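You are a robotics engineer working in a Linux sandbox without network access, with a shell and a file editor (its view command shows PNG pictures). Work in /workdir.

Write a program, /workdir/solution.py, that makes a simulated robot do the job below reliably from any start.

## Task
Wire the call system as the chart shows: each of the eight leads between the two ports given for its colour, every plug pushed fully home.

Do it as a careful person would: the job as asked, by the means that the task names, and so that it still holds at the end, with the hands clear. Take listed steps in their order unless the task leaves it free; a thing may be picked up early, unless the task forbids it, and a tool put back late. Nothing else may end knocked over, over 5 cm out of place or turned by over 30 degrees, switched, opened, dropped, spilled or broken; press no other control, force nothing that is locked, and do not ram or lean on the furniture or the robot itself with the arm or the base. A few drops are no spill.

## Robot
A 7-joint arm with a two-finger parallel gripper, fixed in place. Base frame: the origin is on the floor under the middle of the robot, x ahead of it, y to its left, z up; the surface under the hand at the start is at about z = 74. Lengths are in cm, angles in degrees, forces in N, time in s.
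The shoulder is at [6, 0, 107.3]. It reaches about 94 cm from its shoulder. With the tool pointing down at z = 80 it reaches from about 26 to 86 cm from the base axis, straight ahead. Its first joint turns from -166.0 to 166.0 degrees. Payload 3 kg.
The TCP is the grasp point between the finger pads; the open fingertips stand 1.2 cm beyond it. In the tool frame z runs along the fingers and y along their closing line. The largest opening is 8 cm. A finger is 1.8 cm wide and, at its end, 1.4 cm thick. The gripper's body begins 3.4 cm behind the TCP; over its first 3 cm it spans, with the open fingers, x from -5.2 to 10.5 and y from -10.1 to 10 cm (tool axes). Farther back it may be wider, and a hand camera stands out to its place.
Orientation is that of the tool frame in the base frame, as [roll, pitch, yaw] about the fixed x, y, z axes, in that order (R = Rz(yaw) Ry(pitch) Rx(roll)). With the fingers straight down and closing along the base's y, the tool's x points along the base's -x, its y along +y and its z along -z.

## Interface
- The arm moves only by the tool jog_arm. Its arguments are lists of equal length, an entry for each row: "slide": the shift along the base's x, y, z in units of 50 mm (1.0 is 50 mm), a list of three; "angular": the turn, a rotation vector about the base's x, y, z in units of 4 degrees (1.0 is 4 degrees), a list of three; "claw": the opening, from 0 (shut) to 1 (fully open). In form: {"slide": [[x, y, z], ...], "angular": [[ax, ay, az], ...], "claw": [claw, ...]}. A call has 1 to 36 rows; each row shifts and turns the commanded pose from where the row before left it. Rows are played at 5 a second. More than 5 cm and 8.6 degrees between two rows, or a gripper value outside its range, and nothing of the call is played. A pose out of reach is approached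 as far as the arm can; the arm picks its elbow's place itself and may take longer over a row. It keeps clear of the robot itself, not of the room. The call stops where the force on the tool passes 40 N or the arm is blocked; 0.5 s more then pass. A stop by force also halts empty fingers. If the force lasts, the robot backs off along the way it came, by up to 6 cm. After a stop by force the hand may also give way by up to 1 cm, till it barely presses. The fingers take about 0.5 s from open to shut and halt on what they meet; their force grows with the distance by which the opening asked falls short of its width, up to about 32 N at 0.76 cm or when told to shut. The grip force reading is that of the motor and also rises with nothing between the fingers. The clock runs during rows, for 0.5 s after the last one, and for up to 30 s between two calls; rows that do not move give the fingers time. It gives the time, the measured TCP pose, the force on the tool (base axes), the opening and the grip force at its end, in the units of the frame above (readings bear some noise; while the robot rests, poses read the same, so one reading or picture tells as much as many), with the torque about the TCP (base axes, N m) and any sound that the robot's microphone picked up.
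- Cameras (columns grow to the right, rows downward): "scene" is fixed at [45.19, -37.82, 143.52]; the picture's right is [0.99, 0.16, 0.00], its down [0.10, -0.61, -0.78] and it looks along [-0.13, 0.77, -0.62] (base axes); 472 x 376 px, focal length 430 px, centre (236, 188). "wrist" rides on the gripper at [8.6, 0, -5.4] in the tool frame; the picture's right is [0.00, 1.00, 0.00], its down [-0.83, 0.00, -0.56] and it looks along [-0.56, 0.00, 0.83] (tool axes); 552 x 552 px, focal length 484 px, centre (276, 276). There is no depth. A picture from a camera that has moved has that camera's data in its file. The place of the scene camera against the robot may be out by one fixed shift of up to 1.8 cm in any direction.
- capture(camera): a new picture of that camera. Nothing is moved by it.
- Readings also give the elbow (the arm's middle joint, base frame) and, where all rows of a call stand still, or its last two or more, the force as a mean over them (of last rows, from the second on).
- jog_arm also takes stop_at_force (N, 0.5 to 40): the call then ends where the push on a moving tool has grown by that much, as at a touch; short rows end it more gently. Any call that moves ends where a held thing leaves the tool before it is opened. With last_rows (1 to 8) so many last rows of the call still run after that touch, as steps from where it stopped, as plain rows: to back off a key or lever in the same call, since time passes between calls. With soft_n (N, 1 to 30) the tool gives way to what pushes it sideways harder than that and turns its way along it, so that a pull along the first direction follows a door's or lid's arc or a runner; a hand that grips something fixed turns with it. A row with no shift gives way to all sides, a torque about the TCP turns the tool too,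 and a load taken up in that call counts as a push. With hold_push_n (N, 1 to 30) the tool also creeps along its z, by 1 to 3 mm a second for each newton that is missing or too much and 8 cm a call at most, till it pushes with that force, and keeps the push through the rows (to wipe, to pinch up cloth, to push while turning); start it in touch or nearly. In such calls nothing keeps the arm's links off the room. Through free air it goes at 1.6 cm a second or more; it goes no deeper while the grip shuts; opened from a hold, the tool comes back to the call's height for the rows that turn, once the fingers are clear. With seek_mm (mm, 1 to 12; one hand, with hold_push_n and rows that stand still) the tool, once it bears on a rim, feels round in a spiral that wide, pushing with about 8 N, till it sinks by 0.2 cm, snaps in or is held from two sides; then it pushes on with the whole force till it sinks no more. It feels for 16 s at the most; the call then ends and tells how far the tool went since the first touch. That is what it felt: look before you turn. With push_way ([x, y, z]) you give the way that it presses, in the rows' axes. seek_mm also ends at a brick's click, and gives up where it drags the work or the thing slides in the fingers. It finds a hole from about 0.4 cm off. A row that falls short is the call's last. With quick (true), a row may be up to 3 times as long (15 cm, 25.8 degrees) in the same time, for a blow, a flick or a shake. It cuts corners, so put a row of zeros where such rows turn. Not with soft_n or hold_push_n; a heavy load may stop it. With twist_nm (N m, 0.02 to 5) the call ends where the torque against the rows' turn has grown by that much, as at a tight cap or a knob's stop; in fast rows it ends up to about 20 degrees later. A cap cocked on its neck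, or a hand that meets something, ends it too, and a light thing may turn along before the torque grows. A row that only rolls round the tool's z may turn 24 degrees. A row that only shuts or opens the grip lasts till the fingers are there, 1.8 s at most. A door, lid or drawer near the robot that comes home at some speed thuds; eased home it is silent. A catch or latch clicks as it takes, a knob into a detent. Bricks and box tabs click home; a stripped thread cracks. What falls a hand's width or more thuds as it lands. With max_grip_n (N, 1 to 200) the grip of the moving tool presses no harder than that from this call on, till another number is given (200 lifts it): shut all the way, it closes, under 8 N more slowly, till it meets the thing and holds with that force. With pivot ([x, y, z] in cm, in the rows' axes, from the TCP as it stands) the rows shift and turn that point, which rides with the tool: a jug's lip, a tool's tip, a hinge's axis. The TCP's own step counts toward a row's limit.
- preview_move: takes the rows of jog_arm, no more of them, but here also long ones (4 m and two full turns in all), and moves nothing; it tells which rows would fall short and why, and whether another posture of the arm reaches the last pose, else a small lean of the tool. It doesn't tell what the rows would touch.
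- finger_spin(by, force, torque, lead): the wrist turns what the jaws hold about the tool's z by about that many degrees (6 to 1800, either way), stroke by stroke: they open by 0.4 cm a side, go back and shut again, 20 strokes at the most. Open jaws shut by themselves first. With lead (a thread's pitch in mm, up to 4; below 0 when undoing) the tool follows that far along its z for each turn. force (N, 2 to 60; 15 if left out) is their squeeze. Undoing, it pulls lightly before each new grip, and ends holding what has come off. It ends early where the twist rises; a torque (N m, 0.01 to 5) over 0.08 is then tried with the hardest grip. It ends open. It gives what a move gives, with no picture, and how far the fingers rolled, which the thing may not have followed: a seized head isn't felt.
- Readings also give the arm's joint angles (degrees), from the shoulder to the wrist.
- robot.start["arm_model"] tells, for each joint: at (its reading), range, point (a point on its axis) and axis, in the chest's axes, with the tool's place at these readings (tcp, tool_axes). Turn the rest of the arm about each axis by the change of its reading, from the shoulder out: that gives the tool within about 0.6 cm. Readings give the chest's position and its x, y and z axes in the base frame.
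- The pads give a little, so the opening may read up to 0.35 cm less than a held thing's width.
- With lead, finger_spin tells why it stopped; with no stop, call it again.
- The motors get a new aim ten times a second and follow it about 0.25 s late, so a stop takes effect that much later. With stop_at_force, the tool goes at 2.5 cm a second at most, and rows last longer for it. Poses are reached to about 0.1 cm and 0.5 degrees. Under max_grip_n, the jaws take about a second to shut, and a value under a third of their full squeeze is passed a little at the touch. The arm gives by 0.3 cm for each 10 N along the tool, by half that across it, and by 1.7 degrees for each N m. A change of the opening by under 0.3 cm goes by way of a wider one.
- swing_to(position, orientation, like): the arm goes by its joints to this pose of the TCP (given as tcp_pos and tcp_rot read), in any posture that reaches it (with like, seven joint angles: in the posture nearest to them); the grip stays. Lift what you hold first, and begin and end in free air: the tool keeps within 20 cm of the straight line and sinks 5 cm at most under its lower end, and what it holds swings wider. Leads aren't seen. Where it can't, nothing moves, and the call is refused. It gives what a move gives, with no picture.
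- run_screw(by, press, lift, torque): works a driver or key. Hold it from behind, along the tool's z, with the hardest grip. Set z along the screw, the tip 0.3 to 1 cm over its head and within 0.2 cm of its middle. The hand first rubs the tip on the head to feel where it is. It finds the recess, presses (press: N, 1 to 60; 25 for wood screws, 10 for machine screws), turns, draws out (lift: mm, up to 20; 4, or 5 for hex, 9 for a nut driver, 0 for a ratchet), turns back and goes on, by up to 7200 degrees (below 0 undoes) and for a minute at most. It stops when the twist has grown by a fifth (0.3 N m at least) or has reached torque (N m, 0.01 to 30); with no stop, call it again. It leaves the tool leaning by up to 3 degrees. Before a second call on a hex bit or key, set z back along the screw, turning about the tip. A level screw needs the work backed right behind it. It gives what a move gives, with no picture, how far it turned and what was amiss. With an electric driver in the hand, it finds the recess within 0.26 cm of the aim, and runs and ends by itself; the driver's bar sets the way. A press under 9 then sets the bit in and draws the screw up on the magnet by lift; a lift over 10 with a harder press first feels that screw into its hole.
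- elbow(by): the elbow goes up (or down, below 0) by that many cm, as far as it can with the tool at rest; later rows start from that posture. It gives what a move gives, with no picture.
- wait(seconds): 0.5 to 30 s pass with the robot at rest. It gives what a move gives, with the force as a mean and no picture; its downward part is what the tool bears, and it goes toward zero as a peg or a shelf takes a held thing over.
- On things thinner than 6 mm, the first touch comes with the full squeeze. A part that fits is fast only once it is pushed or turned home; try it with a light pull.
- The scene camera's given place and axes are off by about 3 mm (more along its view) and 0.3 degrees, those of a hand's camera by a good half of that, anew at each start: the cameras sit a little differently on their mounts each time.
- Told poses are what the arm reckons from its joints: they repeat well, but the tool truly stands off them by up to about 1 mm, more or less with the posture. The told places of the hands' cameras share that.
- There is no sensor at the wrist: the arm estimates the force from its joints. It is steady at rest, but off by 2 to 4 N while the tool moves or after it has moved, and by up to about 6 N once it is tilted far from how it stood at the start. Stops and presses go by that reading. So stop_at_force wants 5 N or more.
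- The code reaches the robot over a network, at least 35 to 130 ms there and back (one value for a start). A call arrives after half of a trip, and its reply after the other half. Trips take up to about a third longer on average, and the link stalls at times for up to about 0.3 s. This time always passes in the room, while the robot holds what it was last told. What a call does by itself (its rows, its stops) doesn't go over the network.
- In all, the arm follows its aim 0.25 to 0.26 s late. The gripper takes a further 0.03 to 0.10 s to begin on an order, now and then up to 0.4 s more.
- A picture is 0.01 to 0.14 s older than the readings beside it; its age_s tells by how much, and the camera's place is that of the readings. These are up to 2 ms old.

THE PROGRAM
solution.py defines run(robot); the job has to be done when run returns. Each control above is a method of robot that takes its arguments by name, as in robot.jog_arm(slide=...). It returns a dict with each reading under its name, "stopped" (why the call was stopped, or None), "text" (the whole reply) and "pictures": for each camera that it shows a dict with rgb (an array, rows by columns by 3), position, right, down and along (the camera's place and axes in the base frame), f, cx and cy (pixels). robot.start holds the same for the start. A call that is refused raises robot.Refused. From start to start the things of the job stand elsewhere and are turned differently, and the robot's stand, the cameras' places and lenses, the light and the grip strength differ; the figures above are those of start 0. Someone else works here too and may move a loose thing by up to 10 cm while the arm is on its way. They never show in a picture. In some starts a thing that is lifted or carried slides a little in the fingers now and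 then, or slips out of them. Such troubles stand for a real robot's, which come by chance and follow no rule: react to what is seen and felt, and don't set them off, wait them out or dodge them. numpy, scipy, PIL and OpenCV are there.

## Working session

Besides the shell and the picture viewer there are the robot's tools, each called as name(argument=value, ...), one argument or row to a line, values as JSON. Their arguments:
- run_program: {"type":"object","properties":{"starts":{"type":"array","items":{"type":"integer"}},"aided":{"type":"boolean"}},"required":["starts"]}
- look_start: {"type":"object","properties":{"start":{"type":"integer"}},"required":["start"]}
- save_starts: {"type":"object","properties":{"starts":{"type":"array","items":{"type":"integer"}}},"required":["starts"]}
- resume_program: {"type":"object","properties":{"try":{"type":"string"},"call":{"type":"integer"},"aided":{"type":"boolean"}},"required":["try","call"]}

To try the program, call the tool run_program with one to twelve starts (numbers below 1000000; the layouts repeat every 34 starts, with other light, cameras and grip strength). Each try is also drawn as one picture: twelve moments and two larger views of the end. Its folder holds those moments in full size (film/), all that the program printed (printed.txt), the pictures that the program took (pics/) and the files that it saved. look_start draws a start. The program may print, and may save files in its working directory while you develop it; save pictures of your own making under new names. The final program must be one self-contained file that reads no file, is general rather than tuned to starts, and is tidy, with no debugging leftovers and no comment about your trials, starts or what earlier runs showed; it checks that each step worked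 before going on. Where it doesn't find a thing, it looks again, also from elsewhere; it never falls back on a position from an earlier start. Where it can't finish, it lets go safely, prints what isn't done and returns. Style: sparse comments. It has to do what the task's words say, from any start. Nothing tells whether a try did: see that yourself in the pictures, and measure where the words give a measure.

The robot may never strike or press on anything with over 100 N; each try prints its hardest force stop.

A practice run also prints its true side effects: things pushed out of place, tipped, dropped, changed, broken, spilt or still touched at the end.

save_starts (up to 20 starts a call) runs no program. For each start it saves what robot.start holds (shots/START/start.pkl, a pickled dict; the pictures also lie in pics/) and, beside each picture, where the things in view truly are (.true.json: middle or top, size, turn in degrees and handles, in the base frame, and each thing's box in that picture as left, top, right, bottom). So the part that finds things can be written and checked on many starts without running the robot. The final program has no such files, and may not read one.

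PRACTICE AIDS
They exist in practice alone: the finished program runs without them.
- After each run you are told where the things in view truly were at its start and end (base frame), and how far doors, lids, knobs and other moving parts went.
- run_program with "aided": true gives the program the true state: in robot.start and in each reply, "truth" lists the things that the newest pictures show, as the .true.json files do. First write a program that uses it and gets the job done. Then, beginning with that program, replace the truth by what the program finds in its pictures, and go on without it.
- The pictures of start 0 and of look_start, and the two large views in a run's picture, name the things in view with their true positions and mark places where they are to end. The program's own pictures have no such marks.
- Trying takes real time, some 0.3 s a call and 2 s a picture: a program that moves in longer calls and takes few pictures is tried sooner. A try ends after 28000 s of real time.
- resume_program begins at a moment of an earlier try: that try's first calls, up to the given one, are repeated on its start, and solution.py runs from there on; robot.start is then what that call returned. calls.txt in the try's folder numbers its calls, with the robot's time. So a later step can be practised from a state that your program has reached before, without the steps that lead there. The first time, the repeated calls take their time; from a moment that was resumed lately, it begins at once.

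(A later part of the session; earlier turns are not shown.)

View /workdir/v/a.png

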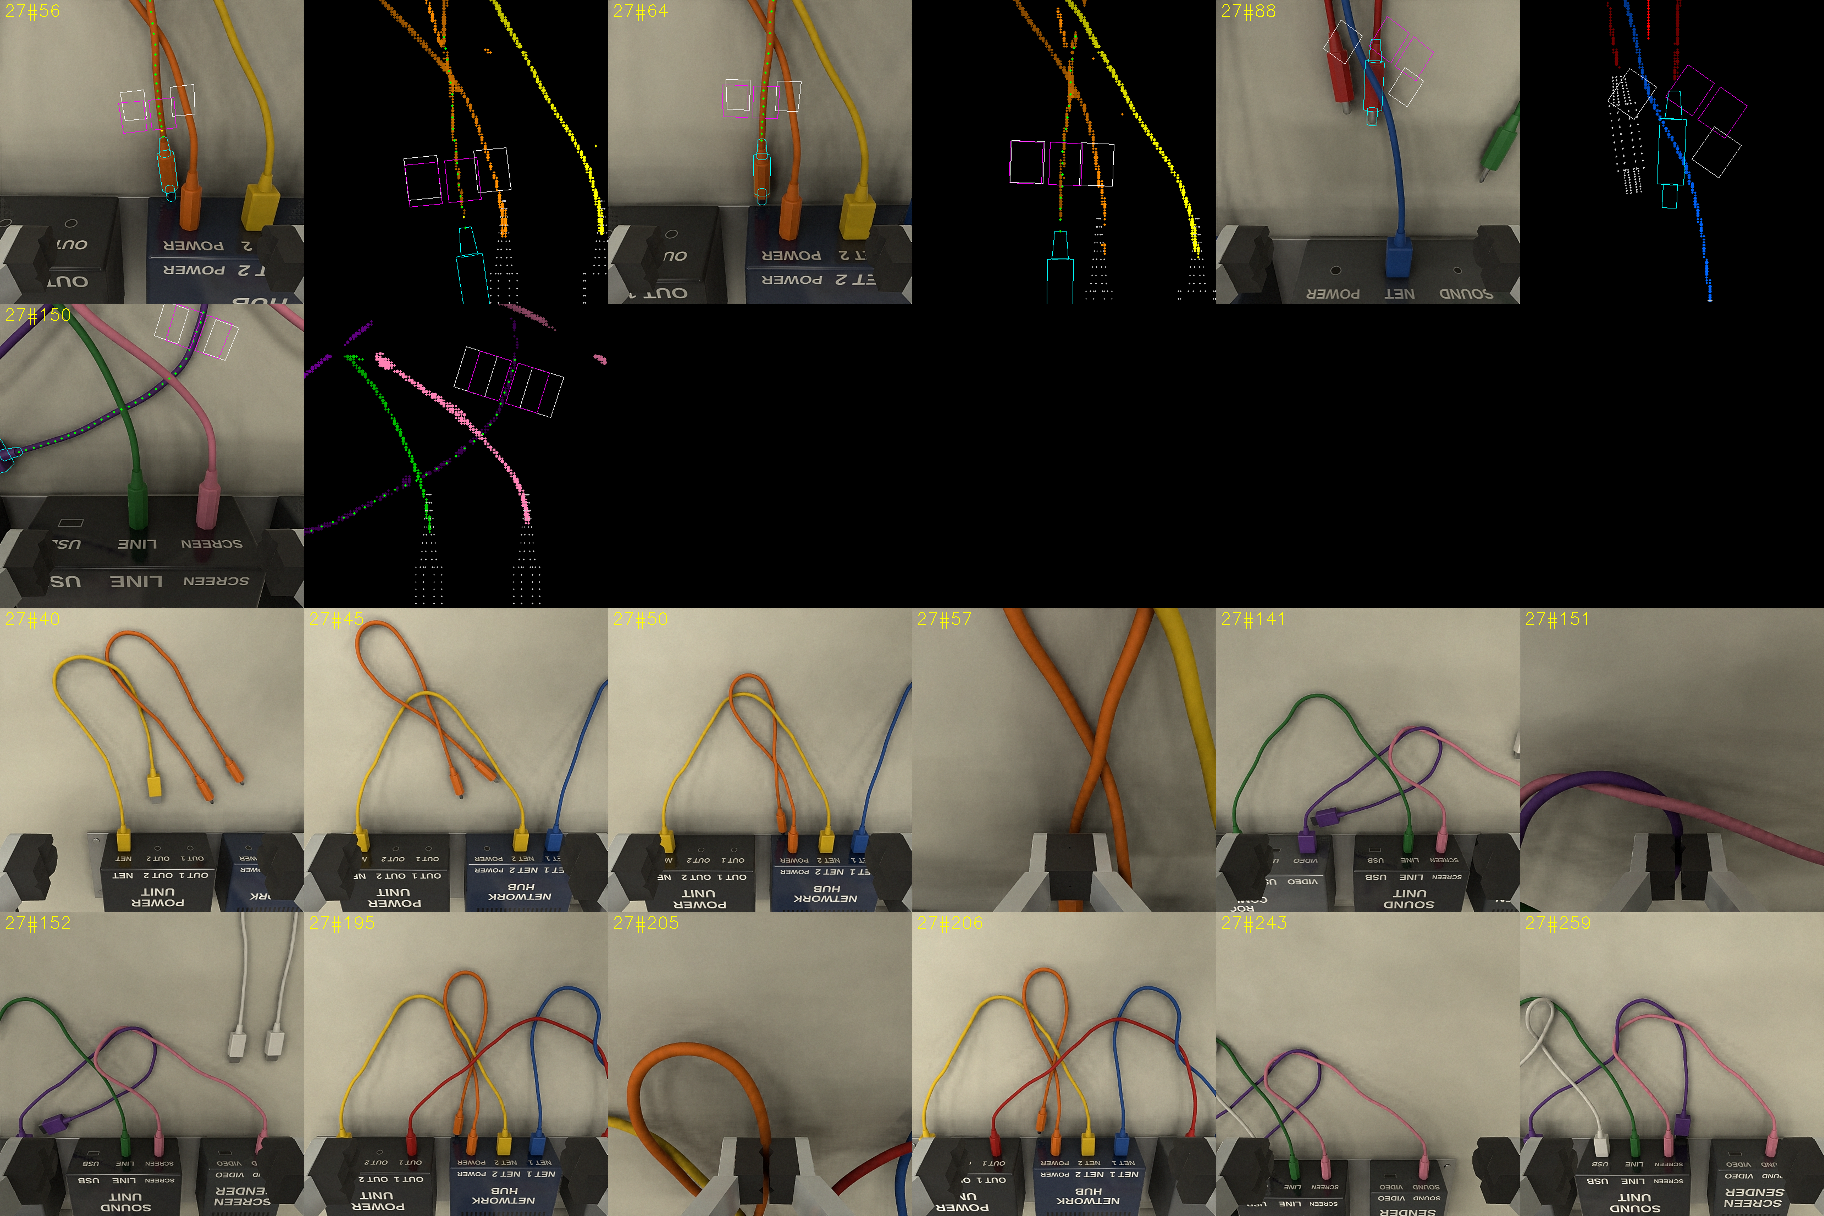

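```bash
cd /workdir; ls; wc -l src/*.py; cat src/p0_base.py src/p2_see.py
```

```text
ba.py
ba2.py
build.py
cal.pkl
coarse.py
exp.py
geo.py
keep_dev.py
lib0.py
lr.py
mont.py
obs.pkl
obs2.pkl
pics
plugs.pkl
ports.py
rough.pkl
runs
seq.py
shots
sl.py
sol.py
solution.py
src
src_v1
src_v2
start0
t1.py
t10.py
t11.py
t12.py
t13.py
t14.py
t15.py
t2.py
t3.py
t4.py
t5.py
t6.py
t7.py
t8.py
t9.py
v
vg.py
   43 src/dev.py
  109 src/p0_base.py
  126 src/p1_rack.py
  277 src/p2_see.py
  248 src/p3_arm.py
  432 src/p4_job.py
 1235 total
"""Wires the call system: finds the rack, then picks up each plug and pushes it into its port.

Rack frame (cm): origin on the table under the middle of the port face, x into the rack, y to the left, z up.
"""
from collections import namedtuple
from functools import partial
from itertools import combinations, islice, permutations, product

import cv2
import numpy as np
from scipy.ndimage import map_coordinates, median_filter
from scipy.optimize import least_squares
from scipy.spatial.transform import Rotation

TABLE = 74.0
# y from, y to, depth, height
UNITS = [(33.0, 42.5, 8, 6.2), (15.9, 29.6, 10, 7.0), (-9.8, 12.7, 11, 7.4), (-26.6, -13.0, 9, 6.0),
         (-42.5, -28.9, 10, 7.0)]
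PORT_Z = 3.47
PORTS = {
    'sender SOUND': ('jack', 40.0), 'sender VIDEO': ('hdmi', 35.5),
    'sound SCREEN': ('jack', 27.0), 'sound LINE': ('jack', 22.8), 'sound USB': ('usb', 18.6),
    'computer VIDEO': ('hdmi', 10.1), 'computer USB': ('usb', 5.8), 'computer SOUND': ('jack', 1.5),
    'computer NET': ('net', -2.8), 'computer POWER': ('dc', -7.1),
    'hub NET 1': ('net', -15.6), 'hub NET 2': ('net', -19.8), 'hub POWER': ('dc', -24.0),
    'power OUT 1': ('dc', -31.5), 'power OUT 2': ('dc', -35.7), 'power NET': ('net', -39.9),
}
CHART = {
    'white': ('sound USB', 'computer USB'), 'pink': ('sender SOUND', 'sound SCREEN'),
    'purple': ('sender VIDEO', 'computer VIDEO'), 'green': ('sound LINE', 'computer SOUND'),
    'red': ('computer POWER', 'power OUT 1'), 'blue': ('computer NET', 'hub NET 1'),
    'orange': ('hub POWER', 'power OUT 2'), 'yellow': ('hub NET 2', 'power NET'),
}
# Size of the plug's body, length of its metal tip, and the outline of the port (height 0: round).
Kind = namedtuple('Kind', 'length width height tip outline')
KINDS = {
    'jack': Kind(2.8, 1.11, 1.11, 1.4, (0.58, 0)), 'dc': Kind(2.8, 1.11, 1.11, 1.0, (0.76, 0)),
    'usb': Kind(2.8, 1.6, 1.2, 0.9, (1.42, 0.68)), 'hdmi': Kind(2.8, 1.96, 1.2, 0.9, (1.62, 0.66)),
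    'net': Kind(2.8, 1.58, 1.2, 1.3, (1.4, 1.0)),
}
BOOT, CABLE = 1.2, 38.0
# Hue and saturation, with the table taken as grey.
HUES = {'pink': (-24, 0.14), 'purple': (265, 0.22), 'green': (122, 0.24), 'red': (2, 0.48),
        'blue': (222, 0.35), 'orange': (25, 0.40), 'yellow': (50, 0.35)}
COLOURS = list(CHART)
CAMERA_AT, CAMERA_ALONG = (8.6, 0, -5.4), (-0.5621, 0, 0.8271)
UP = np.array([0.0, 0.0, 1.0])


def turn(yaw, pitch=0.0, roll=0.0):
    """Rotation in degrees; a positive pitch raises the x axis."""
    return Rotation.from_euler('xyz', [roll, -pitch, yaw], degrees=True).as_matrix()


def wrap(angle):
    return (angle + 180) % 360 - 180


def blur(image, sigma):
    return cv2.GaussianBlur(image, (0, 0), sigma)


def ramp(value, low, high):
    return np.clip((value - low) / (high - low), 0, 1)


def kind_of(colour):
    return KINDS[PORTS[CHART[colour][0]][0]]


class Frame:
    """The rack frame within the base frame."""

    def __init__(self, x, y, yaw, z=TABLE):
        self.origin, self.yaw, self.axes = np.array([x, y, z], float), yaw, turn(yaw)

    def to_base(self, point):
        return self.origin + self.axes @ point

    def from_base(self, point):
        return (np.asarray(point, float) - self.origin) @ self.axes


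BASE = Frame(0, 0, 0, 0)


class View:
    """A picture with its camera placed in a frame; mount is the camera's error (shift, turn)."""

    def __init__(self, picture, frame=BASE, mount=np.zeros(6)):
        axes = np.array([picture['right'], picture['down'], picture['along']], float).T
        self.pos = frame.from_base(np.array(picture['position']) + axes @ mount[:3])
        self.axes = frame.axes.T @ axes @ Rotation.from_rotvec(mount[3:], degrees=True).as_matrix()
        self.f, self.centre = picture['f'], np.array([picture['cx'], picture['cy']]) - 0.5
        self.rgb = picture['rgb']

    def depth(self, points):
        return (points - self.pos) @ self.axes[:, 2]

    def project(self, points):
        local = (points - self.pos) @ self.axes
        return self.centre + self.f * local[..., :2] / np.maximum(local[..., 2:], 0.05)

    def sample(self, image, points, outside=0.0, how=cv2.INTER_LINEAR):
        """The image's values at a 2-D array of points."""
        pixels = self.project(points).astype(np.float32)
        return cv2.remap(image, pixels[..., 0], pixels[..., 1], how, borderValue=(outside,) * 4)


# ---------------------------------------------------------------- seeing the leads

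WHITE, EMPTY, HIDDEN, SOLID = COLOURS.index('white'), len(COLOURS), len(COLOURS) + 1, -1


def table_colour(pictures):
    pixels = np.concatenate([p['rgb'][:len(p['rgb']) // 2:4, ::4].reshape(-1, 3) for p in pictures]) + 2.0
    pixels = pixels[pixels.sum(1) > np.median(pixels.sum(1))]
    return np.median(pixels / pixels.mean(1, keepdims=True), 0)


def box_corners(*spans):
    return np.array(list(product(*spans)), float)


class Sight(View):
    """A view with, for each pixel, its lead (label) and how surely it shows each colour (maps)."""

    def __init__(self, picture, frame, mount, table):
        super().__init__(picture, frame, mount)
        balanced = (self.rgb / table).astype(np.float32)
        r, g, b = np.moveaxis(blur(balanced, 0.9) + 6, -1, 0)
        light = (r + g + b) / 3
        across, along = (r - (g + b) / 2) / (3 * light), 0.866 * (g - b) / (3 * light)
        hue, saturation = np.degrees(np.arctan2(along, across)), np.hypot(across, along)
        nearest = np.argmin([abs(wrap(hue - h)) for h, _ in HUES.values()], 0)
        self.maps = {colour: ramp(saturation / full, 0.22, 0.55) * (nearest == i) * ramp(-abs(wrap(hue - h)), -26, -16)
                     for i, (colour, (h, full)) in enumerate(HUES.items())}
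        hidden = self.cover([box_corners((-0.15 if height > 1 else -0.8, depth), (u0 - 0.2, u1 + 0.2), (0, height))
                             for u0, u1, depth, height in UNITS + [(-45.5, 45.5, 12, 0.3)]])
        size = len(light)
        hidden[int(0.71 * size):, :int(0.24 * size)] = hidden[int(0.71 * size):, -int(0.24 * size):] = 1
        vivid = cv2.dilate((np.maximum(sum(self.maps.values()), saturation > 0.07) > 0.15).astype(np.uint8), np.ones((5, 5)))

        # White differs from the table mainly by being a little bluer.
        def background(image, fill):
            small = np.where(vivid | hidden, fill, image)[2::6, 2::6]
            return cv2.resize(blur(median_filter(small, 21, mode='nearest'), 3), image.shape[::-1])

        r, g, b = np.moveaxis(np.log(blur(balanced * (1 - vivid[..., None]), 1.6) + 2), -1, 0)
        blueness = b - (r + g) / 2
        self.light = light / background(light, np.median(light[:size // 2]))
        self.maps['white'] = (ramp(blueness - background(blueness, 0), 0.014, 0.038)
                              * ramp(self.light, 0.55, 0.7) * (1 - vivid))
        stack = np.array([self.maps[colour] for colour in COLOURS])
        self.label = np.where(stack.max(0) > 0.5, stack.argmax(0), EMPTY).astype(np.uint8)
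        self.label[hidden > 0] = HIDDEN

    def cover(self, parts, margin=0):
        """The pixels of these convex parts, each given by its corners."""
        mask = np.zeros(self.rgb.shape[:2], np.uint8)
        for corners in parts:
            if self.depth(corners).max() > 1:
                cv2.fillConvexPoly(mask, cv2.convexHull(self.project(corners).clip(-2e4, 2e4).round().astype(np.int32)), 1)
        return cv2.dilate(mask, np.ones((2 * margin + 1,) * 2))

    def without(self, plugs):
        """The labels with these plugs marked as something in the way."""
        label = self.label.copy()
        for plug in plugs:
            body, boot, tip = plug.outlines()
            label[(self.cover([body, boot, tip], 5) > 0) & (label == COLOURS.index(plug.colour))] = HIDDEN
            label[(self.cover([tip], 8) > 0) & (label == WHITE)] = HIDDEN
        return label

    def evidence(self, colour):
        """How surely each pixel shows the colour, and whether it can tell: other things may be in front."""
        other = (self.label != COLOURS.index(colour)) & (self.label != EMPTY)
        return self.maps[colour].astype(np.float32), 1 - cv2.dilate(other.astype(np.float32), np.ones((5, 5)))


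class Plug:
    """A plug's body: its middle, and its turn in degrees with x toward the tip."""

    def __init__(self, colour, pose, quality=0.0):
        self.colour, self.kind, self.pose, self.quality = colour, kind_of(colour), np.array(pose, float), quality
        self.pos, (self.yaw, self.pitch, self.roll) = self.pose[:3], self.pose[3:]
        self.axes = turn(self.yaw, self.pitch, self.roll)

    def at(self, along):
        return self.pos + along * self.axes[:, 0]

    def outlines(self):
        """Corners of the body, of the boot behind it, and of the tip."""
        length, width, height, tip, outline = self.kind
        angles = np.radians(np.arange(22.5, 360, 45))
        ring = np.stack([np.cos(angles), np.sin(angles)], -1) / np.cos(angles[0])
        section, metal = ring * width / 2, ring * (outline[0] - 0.15) / 2
        if outline[1]:
            section = np.sign(ring) * [width / 2, height / 2] - 0.08 * np.sign(ring) * (abs(ring) < 0.9)
            metal = np.sign(ring) * (np.array(outline) - 0.1) / 2
        end = length / 2
        parts = (((-end, section), (end, section)), ((-end - BOOT, 0.25 * ring), (-end, 0.36 * ring)),
                 ((end, metal), (end + tip, metal)))
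        return [self.pos + np.array([(x, *p) for x, cut in part for p in cut]) @ self.axes.T for part in parts]

    def shell(self, boot=1.0):
        """Small solid balls along its edges, like those of clutter; the boot is taken so many times as long."""
        points = np.concatenate([np.linspace(part[8:], part[8:] + stretch * (part[:8] - part[8:]), 10).reshape(-1, 3)
                                 for part, stretch in zip(self.outlines(), (1, boot, 1))])
        return np.c_[points, np.tile([0.05, SOLID], (len(points), 1))]


def silhouette(view, corners, pixels, softness):
    hull = cv2.convexHull(view.project(corners).astype(np.float32))[:, 0].astype(float)
    edges = np.roll(hull, -1, 0) - hull
    normals = edges[:, ::-1] * [1, -1] / (np.linalg.norm(edges, axis=1, keepdims=True) + 1e-9)
    outside = (normals @ pixels.T - (normals * hull).sum(1, keepdims=True)).max(0)
    return 0.5 - 0.5 * np.tanh(outside / softness)


def fit_plug(sights, guess, spread, twin=None):
    """Fits the plug's silhouette to the sights; spread is how far each part of the pose may leave the guess."""
    plug, upper = guess, guess.outlines()[0][:, 2] > guess.pos[2]
    for fuzz in (0.2, 0.07):
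        patches = []
        for sight in sights:
            scale = sight.f / max(sight.depth(plug.pos), 4)
            region = sight.cover([np.concatenate(plug.outlines()[:2])], int(scale * (0.25 + 2 * fuzz)))
            stride = max(1, int(scale * fuzz))
            rows, cols = (i * stride for i in np.nonzero(region[::stride, ::stride]))
            shown, known = sight.evidence(plug.colour)
            pixels, weight = np.stack([cols, rows], -1).astype(float), known[rows, cols]
            shown = blur(shown, 0.7 * scale * fuzz)[rows, cols]
            if twin:
                weight = weight * (1 - sight.cover(twin.outlines()[:2], int(0.12 * scale))[rows, cols] * (shown > 0.3))
            if len(pixels):
                patches.append((sight, pixels, shown, weight, scale * fuzz, stride / scale))
        if not patches:
            return Plug(plug.colour, plug.pose)

        def models(pose):
            body, boot, tip = Plug(plug.colour, pose).outlines()
            for sight, pixels, shown, _, softness, _ in patches:
                whole, rear = (silhouette(sight, part, pixels, softness) for part in (body, boot))
                if plug.colour == 'white':
                    # Its shaded sides take on the table's tint, and its metal tip may pass for white.
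                    top, metal = (silhouette(sight, part, pixels, softness) for part in (body[upper], tip))
                    whole = np.clip(shown, top, np.maximum(whole, metal))
                yield np.maximum(whole, rear)

        def errors(pose):
            return np.concatenate([(model - shown) * weight * size / 0.07
                                   for model, (_, _, shown, weight, _, size) in zip(models(pose), patches)]
                                  + [(pose - guess.pose) / spread])

        steps = np.array([0.01, 0.01, 0.01, 0.5, 0.5, 1.0])

        def slopes(pose):
            return ((np.array([errors(pose + d) for d in np.diag(steps)]) - errors(pose)) / steps[:, None]).T

        plug = Plug(plug.colour, least_squares(errors, plug.pose, slopes, x_scale=steps, max_nfev=15, ftol=1e-3).x)
    hit = miss = 0
    for model, (_, _, shown, weight, _, size) in zip(models(plug.pose), patches):
        hit += np.sum(model * shown * weight) * size ** 2
        miss += np.sum((model - shown) ** 2 * weight) * size ** 2
    return Plug(plug.colour, plug.pose, hit / (hit + 3 * miss + 0.2 * len(patches)))


def spot_plugs(sights, colour, xs, ys, heights):
    """Likely places of plugs of a colour within the spans xs and ys, best first."""
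    step, (length, width) = 0.2, kind_of(colour)[:2]
    x, y = np.meshgrid(np.arange(xs[0] - 3, xs[1] + 3, step), np.arange(ys[0] - 3, ys[1] + 3, step), indexing='ij')
    grid = np.stack(np.meshgrid(*[np.arange(-15, 16) * step] * 2, indexing='ij'), -1)
    images = [np.dstack([(2 * shown - 1) * known, 1.0 * (s.label != HIDDEN)]).astype(np.float32)
              for s in sights for shown, known in [s.evidence(colour)]]
    best, poses = np.full(x.shape, -9.0), np.zeros(x.shape + (2,))
    for z in heights:
        total = sum(s.sample(image, np.stack([x, y, 0 * x + z], -1)) for s, image in zip(sights, images))
        top = total[..., 0] / np.maximum(total[..., 1], 1)
        for yaw in range(-180, 180, 15) if top.max() > 0.5 else ():
            a, u = np.moveaxis(grid @ turn(yaw)[:2, :2], -1, 0)
            beyond, behind = abs(a) - length / 2, a < 0
            shape = ((1.0, (beyond < -0.1) & (abs(u) < width / 2 - 0.1)),
                     (0.35, behind & (beyond > 0.3) & (beyond < 1.5) & (abs(u) < 0.22)),
                     (-0.25, ~behind & (beyond > 1.0) & (beyond < 1.6) & (abs(u) < 0.5)))
            for side in (u, -u):
                zones = shape + ((-0.25, (beyond < 0) & (abs(side - width / 2 - 0.6) < 0.25)),
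                                 (-0.2, behind & (abs(beyond - 1.0) < 0.4) & (abs(abs(u) - 0.9) < 0.2)))
                score = cv2.filter2D(top, -1, sum(w * zone / zone.sum() for w, zone in zones)) - 0.03 * z
                poses[score > best] = z, yaw
                best = np.maximum(best, score)
    best[(x < xs[0]) | (x > xs[1]) | (y < ys[0]) | (y > ys[1])] = -9
    found = []
    while best.max() > 0.9 and len(found) < 4:
        at = np.unravel_index(best.argmax(), best.shape)
        found.append(Plug(colour, [x[at], y[at], *poses[at], 0, 0], best[at]))
        local = (np.stack([x, y, 0 * x + found[-1].pos[2]], -1) - found[-1].pos) @ found[-1].axes
        best[(abs(local[..., 0]) < 2.2) & (abs(local[..., 1]) < width - 0.25)] = -9
    return found


def trace(sights, plug, length):
    """Follows the cable from a plug's boot. Gives points half a cm apart, and how well each is seen (-1 to 1)."""
    images = []
    for sight in sights:
        own = sight.label == COLOURS.index(plug.colour)
        depth, gap = (cv2.distanceTransform(m.astype(np.uint8), cv2.DIST_L2, 5) for m in (own, sight.label == EMPTY))
        images.append(np.dstack([depth + own - gap, sight.label != HIDDEN]).astype(np.float32))
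    bends = np.array(list(product(np.arange(-32, 33, 8), np.arange(-16, 17, 8))), float)
    paths = np.r_[plug.at(-plug.kind.length / 2 - BOOT), 1][None, None]
    headings, scores = np.array([[plug.yaw + 180, -plug.pitch]]), np.zeros(1)
    for _ in range(int(2 * length)):
        headings = headings[:, None] + bends
        yaw, pitch = np.radians(np.moveaxis(headings, -1, 0))
        points = paths[:, -1:, :3] + 0.5 * np.stack([np.cos(yaw) * np.cos(pitch), np.sin(yaw) * np.cos(pitch), np.sin(pitch)], -1)
        headings[points[..., 2] < 0.2, 1] = 0
        points[..., 2] = np.maximum(points[..., 2], 0.2)
        values = [(np.clip(found[..., 0] * s.depth(points) / s.f / 0.2, -1, 1), found[..., 1])
                  for s, image in zip(sights, images) for found in [s.sample(image, points)]]
        total, views = np.sum(values, 0)
        seen = total / np.maximum(views, min(2, len(sights)))
        scores = (scores[:, None] + seen - (bends ** 2).sum(1) / 40 ** 2 - 0.02 * points[..., 2]).ravel()
        order = np.argsort(-scores)[:1500]
        states = np.c_[points.reshape(-1, 3)[order] / 0.12, headings.reshape(-1, 2)[order] / 12].round()
        keep = order[np.sort(np.unique(states, axis=0, return_index=True)[1])[:150]]
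        paths = np.concatenate([paths[keep // len(bends)], np.dstack([points, seen]).reshape(-1, 1, 4)[keep]], 1)
        headings, scores = headings.reshape(-1, 2)[keep], scores[keep]
    return paths[0, :, :3], paths[0, :, 3]


def find_plugs(sights, colour, xs, ys, heights):
    """The plugs of a colour within the spans xs and ys, best first."""
    spread = np.array([1, 1, 0.3, 30, 8, 8] if len(sights) > 1 else [1, 1, 0.1, 30, 3, 5])

    def settle(spot, twin=None):
        best = None
        for yaw, roll in ((0, 0), (180, 0), (0, 90))[:2 + bool(spot.kind.outline[1] and len(sights) > 1)]:
            plug = fit_plug(sights, Plug(colour, spot.pose + [0, 0, 0, yaw, 0, roll]), spread, twin)
            sunk = max(plug.kind.height / 2 - 0.2 - plug.pos[2], 0)
            plug.quality += 0.15 * (trace(sights, plug, 2.5)[1][1:].mean() - 0.8) - roll / 3000 - 0.3 * sunk
            best = plug if best is None or plug.quality > best.quality else best
            if best.quality > 0.74:
                break
        return best

    spots = spot_plugs(sights, colour, xs, ys, heights)
    plugs = []
    for i, spot in enumerate(spots):
        twins = [p for p in plugs + spots[i + 1:2] if np.linalg.norm(p.pos - spot.pos) < spot.kind.width + 2]
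        plug = settle(spot, twins[0] if twins else None)
        if plug.quality > 0.45 and all(np.linalg.norm(plug.pos - p.pos) > 0.8 * plug.kind.height for p in plugs):
            plugs.append(plug)
    return sorted(plugs, key=lambda p: -p.quality)[:2]


def plugs_round(sights, colour, middle, reach):
    x, y, _ = middle
    return find_plugs(sights, colour, (x - reach, min(x + reach, -0.5)), (y - reach, y + reach), [0.6, 1.2, 1.8, 2.5, 3.3])


def clutter(sights, middle, plugs):
    """Balls that fill the leads round a place, these plugs left out: rows of x, y, z, radius and colour."""
    step = 0.125
    flat = np.arange(-6.5, 6.5, step)
    points = np.stack(np.meshgrid(middle[0] + flat, middle[1] + flat, np.arange(0.2, 6, step), indexing='ij'), -1)
    points = points.reshape(-1, 3)
    points = points[points[:, 0] < 0]
    labels, radii = np.zeros((0, len(points)), np.uint8), np.zeros((0, len(points)))
    for sight in sights:
        label = sight.without(plugs)
        label[(cv2.dilate((label == WHITE).astype(np.uint8), np.ones((5, 5))) > 0) & (label == EMPTY)] = WHITE
        label = np.pad(label, 1, constant_values=HIDDEN)
        inside = sum(cv2.distanceTransform((label == i).astype(np.uint8), cv2.DIST_L2, 5) for i in range(EMPTY))
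        cols, rows = (sight.project(points) + 1.5).clip(0, len(label) - 1).astype(int).T
        labels = np.r_[labels, [label[rows, cols]]]
        radii = np.r_[radii, [inside[rows, cols] * sight.depth(points) / sight.f]]
        keep = labels[-1] != EMPTY
        points, labels, radii = points[keep], labels[:, keep], radii[:, keep]
    balls = []
    for i in range(EMPTY):
        radius = np.where(labels == i, radii, 9).min(0)
        keep = ((labels == i).sum(0) >= 2) & (radius > 0.11)
        balls.append(np.c_[points[keep], np.minimum(radius[keep], 0.55), np.full(keep.sum(), i)])
    return np.concatenate(balls)
```

```bash
cd /workdir; cat src/p3_arm.py
```

```text
# ---------------------------------------------------------------- the arm and its hand

FLIP = np.diag([-1.0, 1.0, -1.0])
FINGERTIP, PAD, FINGER = 1.2, 0.9, 1.4
FLANGE, WRIST_OFFSET, STRETCH = 21.0, 8.8, 71.9
# A hand pose has its axes x ahead (away from the camera), y along the closing line and z up the fingers.
Pose = namedtuple('Pose', 'pos axes')


def angles(axes):
    """Yaw and lean of a hand."""
    return np.degrees([np.arctan2(axes[1, 0], axes[0, 0]), np.arcsin(axes[2, 0])])


def shifted(pose, shift=(0, 0, 0), back=0.0):
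    """The pose moved by a shift, and drawn back along its fingers."""
    return Pose(pose.pos + shift + back * pose.axes[:, 2], pose.axes)


class Arm:
    def __init__(self, robot):
        self.robot, self.reply, self.frame = robot, robot.start, BASE
        self.shoulder = np.array(robot.start['chest position']) + robot.start['arm_model']['point'][0]
        self.wrist_range = robot.start['arm_model']['range'][-1]
        self.gap, self.offsets, self.sounds = robot.start['finger_gap'], [], set()
        self.take_stock()

    def told(self):
        return Pose(np.array(self.reply['tcp_pos'], float),
                    Rotation.from_euler('xyz', self.reply['tcp_rot'], degrees=True).as_matrix() @ FLIP)

    def take_stock(self):
        self.aim = self.told()

    def offset(self):
        """How far the TCP, as the hand camera's place gives it, stands off its reading."""
        return np.mean(self.offsets, 0) if self.offsets else np.zeros(3)

    def aim_in_frame(self):
        return self.pose(self.aim)

    def pose(self, told=None):
        pos, axes = told or self.told()
        return Pose(self.frame.from_base(pos + self.offset()), self.frame.axes.T @ axes)

    def wrist(self, pose):
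        """The wrist seen from the shoulder: how far out, how far up the fingers, and its twist."""
        axes = self.frame.axes @ pose.axes
        x, y, z = (self.frame.to_base(pose.pos) - self.shoulder + FLANGE * axes[:, 2]) @ axes
        return np.hypot(x, y) - WRIST_OFFSET, z, np.degrees(np.arctan2(y, x))

    def reaches(self, pose, margin=1.5):
        out, up, twist = self.wrist(pose)
        return (14 < np.hypot(out, up) < STRETCH - margin and abs(twist) < 135
                and self.wrist_range[0] + 10 < twist < self.wrist_range[1] - 10)

    def cramp(self, pose):
        """By how many cm a pose is too near the robot for a plain posture of the arm."""
        out, up, _ = self.wrist(pose)
        return max(23 - np.hypot(out, up), 0) + 0.7 * max(-up - out, 0)

    def call(self, control, **arguments):
        reply = control(**arguments)
        self.sounds |= {sound for sound in ('snap', 'pop') if sound in str(reply.get('heard'))}
        return reply

    def jog(self, rows, **options):
        self.reply = self.call(self.robot.jog_arm, slide=[(r[:3] / 5).tolist() for r in rows],
                               angular=[(r[3:] / 4).tolist() for r in rows],
                               claw=[float(min(self.gap / 8, 1))] * len(rows), **options)
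        log_move(self, options)  #DBG
        return not self.reply['stopped'] and 'out of reach' not in self.reply['text']

    def move(self, *poses, gap=None, step=3.5, rest=0, **options):
        """Goes through the poses at step cm a row. False if it was stopped on the way."""
        self.gap = self.gap if gap is None else gap
        rows = []
        for pose in poses:
            pos, axes = self.frame.to_base(pose.pos) - self.offset(), self.frame.axes @ pose.axes
            change = np.r_[pos - self.aim.pos, Rotation.from_matrix(axes @ self.aim.axes.T).as_rotvec(degrees=True)]
            count = int(max(np.linalg.norm(change[:3]) / step, np.linalg.norm(change[3:]) / 7)) + 1
            rows += [change / count] * count
            self.aim = Pose(pos, axes)
        rows += [np.zeros(6)] * rest
        done = all(self.jog(rows[i:i + 36], **options) for i in range(0, len(rows), 36))
        if not done or rest > 1:
            self.take_stock()
        return done

    def feel(self, *poses, force=12, step=0.5, **options):
        """Moves slowly, and stops at a touch or a tug."""
        return self.move(*poses, step=step, stop_at_force=force, **options)

    def contorted(self):
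        return max(abs(self.reply['joint angles'][i]) for i in (2, 4)) > 75

    def straighten(self, pose=None):
        """Raises the elbow, or swings to a pose in the arm's plain posture."""
        try:
            if pose is None:
                self.reply = self.call(self.robot.elbow, by=20)
            else:
                pos, axes = self.frame.to_base(pose.pos), self.frame.axes @ pose.axes
                like = [np.degrees(np.arctan2(*(pos - self.shoulder)[1::-1])), 0, 0, 120, 0, 60, self.wrist(pose)[2]]
                self.reply = self.call(self.robot.swing_to, position=pos.tolist(), like=[float(a) for a in like],
                                       orientation=Rotation.from_matrix(axes @ FLIP).as_euler('xyz', degrees=True).tolist())
                log('SWING', self.reply['joint angles'])  #DBG
        except self.robot.Refused:
            return
        self.take_stock()

    def heard(self, sound):
        """Whether that sound was heard since it was last asked for."""
        heard, self.sounds = sound in self.sounds, self.sounds - {sound}
        return heard

    def grip(self, gap):
        """Opens or shuts the fingers where they are, and gives the opening reached."""
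        self.gap = gap
        self.jog([np.zeros(6)] * 2)
        return self.reply['finger_gap']

    def photo(self, settled=False):
        reply = self.call(self.robot.capture, camera='wrist')
        picture = reply['pictures']['wrist']
        if settled:
            pos, axes = self.told()
            self.offsets.append(np.array(picture['position']) - pos - axes @ FLIP @ CAMERA_AT)
        log_photo(reply)  #DBG
        return picture


def underside(gap):
    """Points on the lower side of the hand: body, the box ahead of it, camera and fingers."""
    def patch(xs, ys, z):
        return [(x, y, z) for x in np.linspace(*xs, 3) for y in np.linspace(*ys, int((ys[1] - ys[0]) / 1.5) + 2)]

    outer = gap / 2 + FINGER
    return np.array(patch((-2.3, 2.3), (-10.2, 10.2), 3.4) + patch((2.3, 5.4), (-1.7, 1.7), 4.5)
                    + patch((-10.5, -2.3), (-2.5, 2.5), 4.7) + patch((-1, 1), (-outer, outer), -FINGERTIP)
                    + patch((-1.1, 1.1), (-outer - 1.3, outer + 1.3), 2.3))


def lowest(axes):
    """How far the fingertips reach below the TCP."""
    return FINGERTIP * axes[2, 2] + PAD * abs(axes[2, 0])


def hindrance(pose, gap, balls, swept=np.inf, margin=0.0):
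    """Roughly the length of cable in the fingers' way; what is above the height swept gets pushed aside."""
    x, y, z = ((balls[:, :3] - pose.pos) @ pose.axes).T
    radius, y = balls[:, 3] + margin, abs(y)
    level = ramp(z + radius + FINGERTIP, 0.0, 0.25) * ramp(PAD + radius - abs(x), -0.2, 0.1)
    outer = gap / 2 + FINGER + 0.7 * np.clip(z - 0.7, 0, 1.8)
    under = level * ramp(y + radius - gap / 2, -0.15, 0.1) * ramp(outer + radius - y, -0.15, 0.1)
    between = level * ramp(gap / 2 + 0.8 - y, 0, 0.8)
    stays = 1 - 0.92 * ramp(balls[:, 2] - swept, -0.3, 0.1)
    solid = np.where(balls[:, 4] == SOLID, 30, 12 * (balls[:, 3] > 0.33) * stays)
    return np.sum(stays * np.maximum(0.6 * under, 2 * between) + solid * np.maximum(under, between)) / 45


# ---------------------------------------------------------------- choosing a hold

# The shut fingers come down at entry, slide over to hover, open to gap, and sink to pose.
Hold = namedtuple('Hold', 'cost pose gap hover entry detail')
NO_HOLD = Hold(np.inf, *[None] * 5)


class Planner:
    def __init__(self, arm, seated):
        self.arm, self.seated, self.failures = arm, seated, []

    def allows(self, pose, gap):
        """Whether the hand gets there, and keeps off the units and their plugs on its way down."""
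        points = pose.pos + underside(gap) @ pose.axes.T
        x, y, z = np.concatenate([points + back * pose.axes[:, 2] for back in (0, 2.5, 5)]).T
        boxes = [(-0.45, u0 - 1.2, u1 + 1.2, height + 0.3) for u0, u1, _, height in UNITS] + [(-1.3, -47, 47, 0.7)]
        boxes += [(-4.3, PORTS[name][1] - 1.5, PORTS[name][1] + 1.5, PORT_Z + 0.85) for name in self.seated]
        return self.arm.reaches(pose, 1.0) and not any(
            ((x > front) & (y > y0) & (y < y1) & (z < top)).any() for front, y0, y1, top in boxes)

    def way_in(self, hover, balls):
        """The cost and the pose of the best place near hover for the shut fingers to come down."""
        solid, best = balls[balls[:, 4] == SOLID], (np.inf, None)
        cables = balls[(balls[:, 4] != SOLID) & (balls[:, 2] > hover.pos[2] - FINGERTIP - 0.4)]
        for reach, way in [(0, 0), *product(np.arange(0.7, 4.3, 0.7), range(0, 360, 30))]:
            if 0.08 * reach < best[0]:
                shift = reach * turn(way)[:, 0]
                entry = shifted(hover, shift)
                cost = (0.08 * reach + hindrance(entry, 0.3, cables, margin=0.2) + hindrance(entry, 0.3, solid)
                        + hindrance(shifted(hover, shift / 2), 0.3, solid))
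                if cost < best[0] and self.allows(entry, 0.3):
                    best = (cost, entry)
        return best

    def choose(self, options, balls):
        """The best of the options: each has a cost, pose, gap, the height to slide in at, and a detail."""
        rated = []
        for cost, pose, gap, level, detail in options:
            near = balls[np.linalg.norm(balls[:, :2] - pose.pos[:2], axis=1) < gap / 2 + 3.5]
            cost += sum(0.7 * np.exp(-np.sum((pose.pos - place) ** 2)) for place in self.failures)
            cost += 0.1 * (self.arm.cramp(pose) + self.arm.cramp(shifted(pose, back=4.5)))
            rated.append((cost + hindrance(pose, gap, near, level), pose, gap, level, detail))
        allowed = (option for option in sorted(rated, key=lambda option: option[0]) if self.allows(*option[1:3]))
        best = NO_HOLD
        for cost, pose, gap, level, detail in islice(allowed, 25):
            if cost < best.cost:
                hover = shifted(pose, back=(level + lowest(pose.axes) - pose.pos[2]) / pose.axes[2, 2])
                more, entry = self.way_in(hover, balls)
                best = Hold(cost + more, pose, gap, hover, entry, detail) if cost + more < best.cost else best
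        return best

    def grip(self, plug, balls, leans):
        """A hold on a plug's sides. Its detail is the lean that the hand has once the plug is level."""
        kind, options = plug.kind, []
        roll = np.radians(plug.roll if kind.outline[1] else 0)
        width = max(kind.width * abs(np.cos(roll)) + kind.height * abs(np.sin(roll)) - 0.1, kind.width)
        level = plug.outlines()[0][:, 2].max() + 0.15
        for lean, skew, along, high, room in product(leans, (0, 12, -12, 22, -22, 32, -32), (-0.35, 0.05, -0.75, -1.15),
                                                     (0.28, 0.52), (0.5, 0.28, 0.8)):
            if -15 < lean + plug.pitch < 23:
                cost = (0.012 * (lean - leans[0]) + (skew / 45) ** 2 + 0.5 * (along + 0.35) ** 2 + 0.4 * (high - 0.28)
                        + 0.5 * abs(room - 0.5) + np.sin(roll) ** 2)
                axes, middle = turn(plug.yaw + skew, lean + plug.pitch), plug.at(along)
                rise = max(middle[2] - kind.height / 2, 0) + high + lowest(axes) - middle[2]
                slant = np.radians(abs(skew))
                options.append((cost, Pose(middle + axes[:, 2] * rise / axes[2, 2], axes),
                                width / np.cos(slant) + 2 * PAD * np.tan(slant) + 2 * room, level, lean))
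        return self.choose(options, balls)

    def pinch(self, plug, line, seen, balls, middle):
        """A hold on a plug's cable near middle. Its detail is the cable's heading and the length up to the plug."""
        apart = (balls[:, None, :3] - line) * [1, 1, 0.45]
        own = np.linalg.norm(apart, axis=2).min(1) < np.where(balls[:, 4] == COLOURS.index(plug.colour), 0.55, 0.15)
        options = []
        for i in range(len(line) - 2):
            if seen[:i + 3].mean() < 0.5 or seen[max(i - 1, 0):i + 2].min() < 0.3 or np.linalg.norm(line[i] - middle) > 4:
                continue
            stretch = line[max(i - 2, 0):i + 3]
            heading = np.degrees(np.arctan2(*(stretch[0] - stretch[-1])[1::-1]))
            for flip, skew, tilt, room in product((0, 180), (0, 20, -20, 40, -40, 55, -55), (0, 9, 18, -9), (0.5, 0.3)):
                cost = 0.025 * i + flip / 500 + (skew / 75) ** 2 + 0.012 * abs(tilt) + 0.5 - room + 0.5 * (1 - seen[i])
                axes = turn(heading + flip + skew, tilt)
                rise = max(line[i, 2] - 0.65, 0.06) + lowest(axes) - line[i, 2]
                pose = Pose(line[i] + axes[:, 2] * rise / axes[2, 2] + axes[:, 0] * tilt / 45, axes)
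                gap = 2 * (abs((stretch - pose.pos) @ axes[:, 1]).max() + 0.25 + room)
                options.append((cost, pose, gap, line[i, 2] + 0.7, (heading, plug.kind.length / 2 + BOOT + i / 2)))
        return self.choose(options, np.r_[balls[~own], plug.shell(0)])
```

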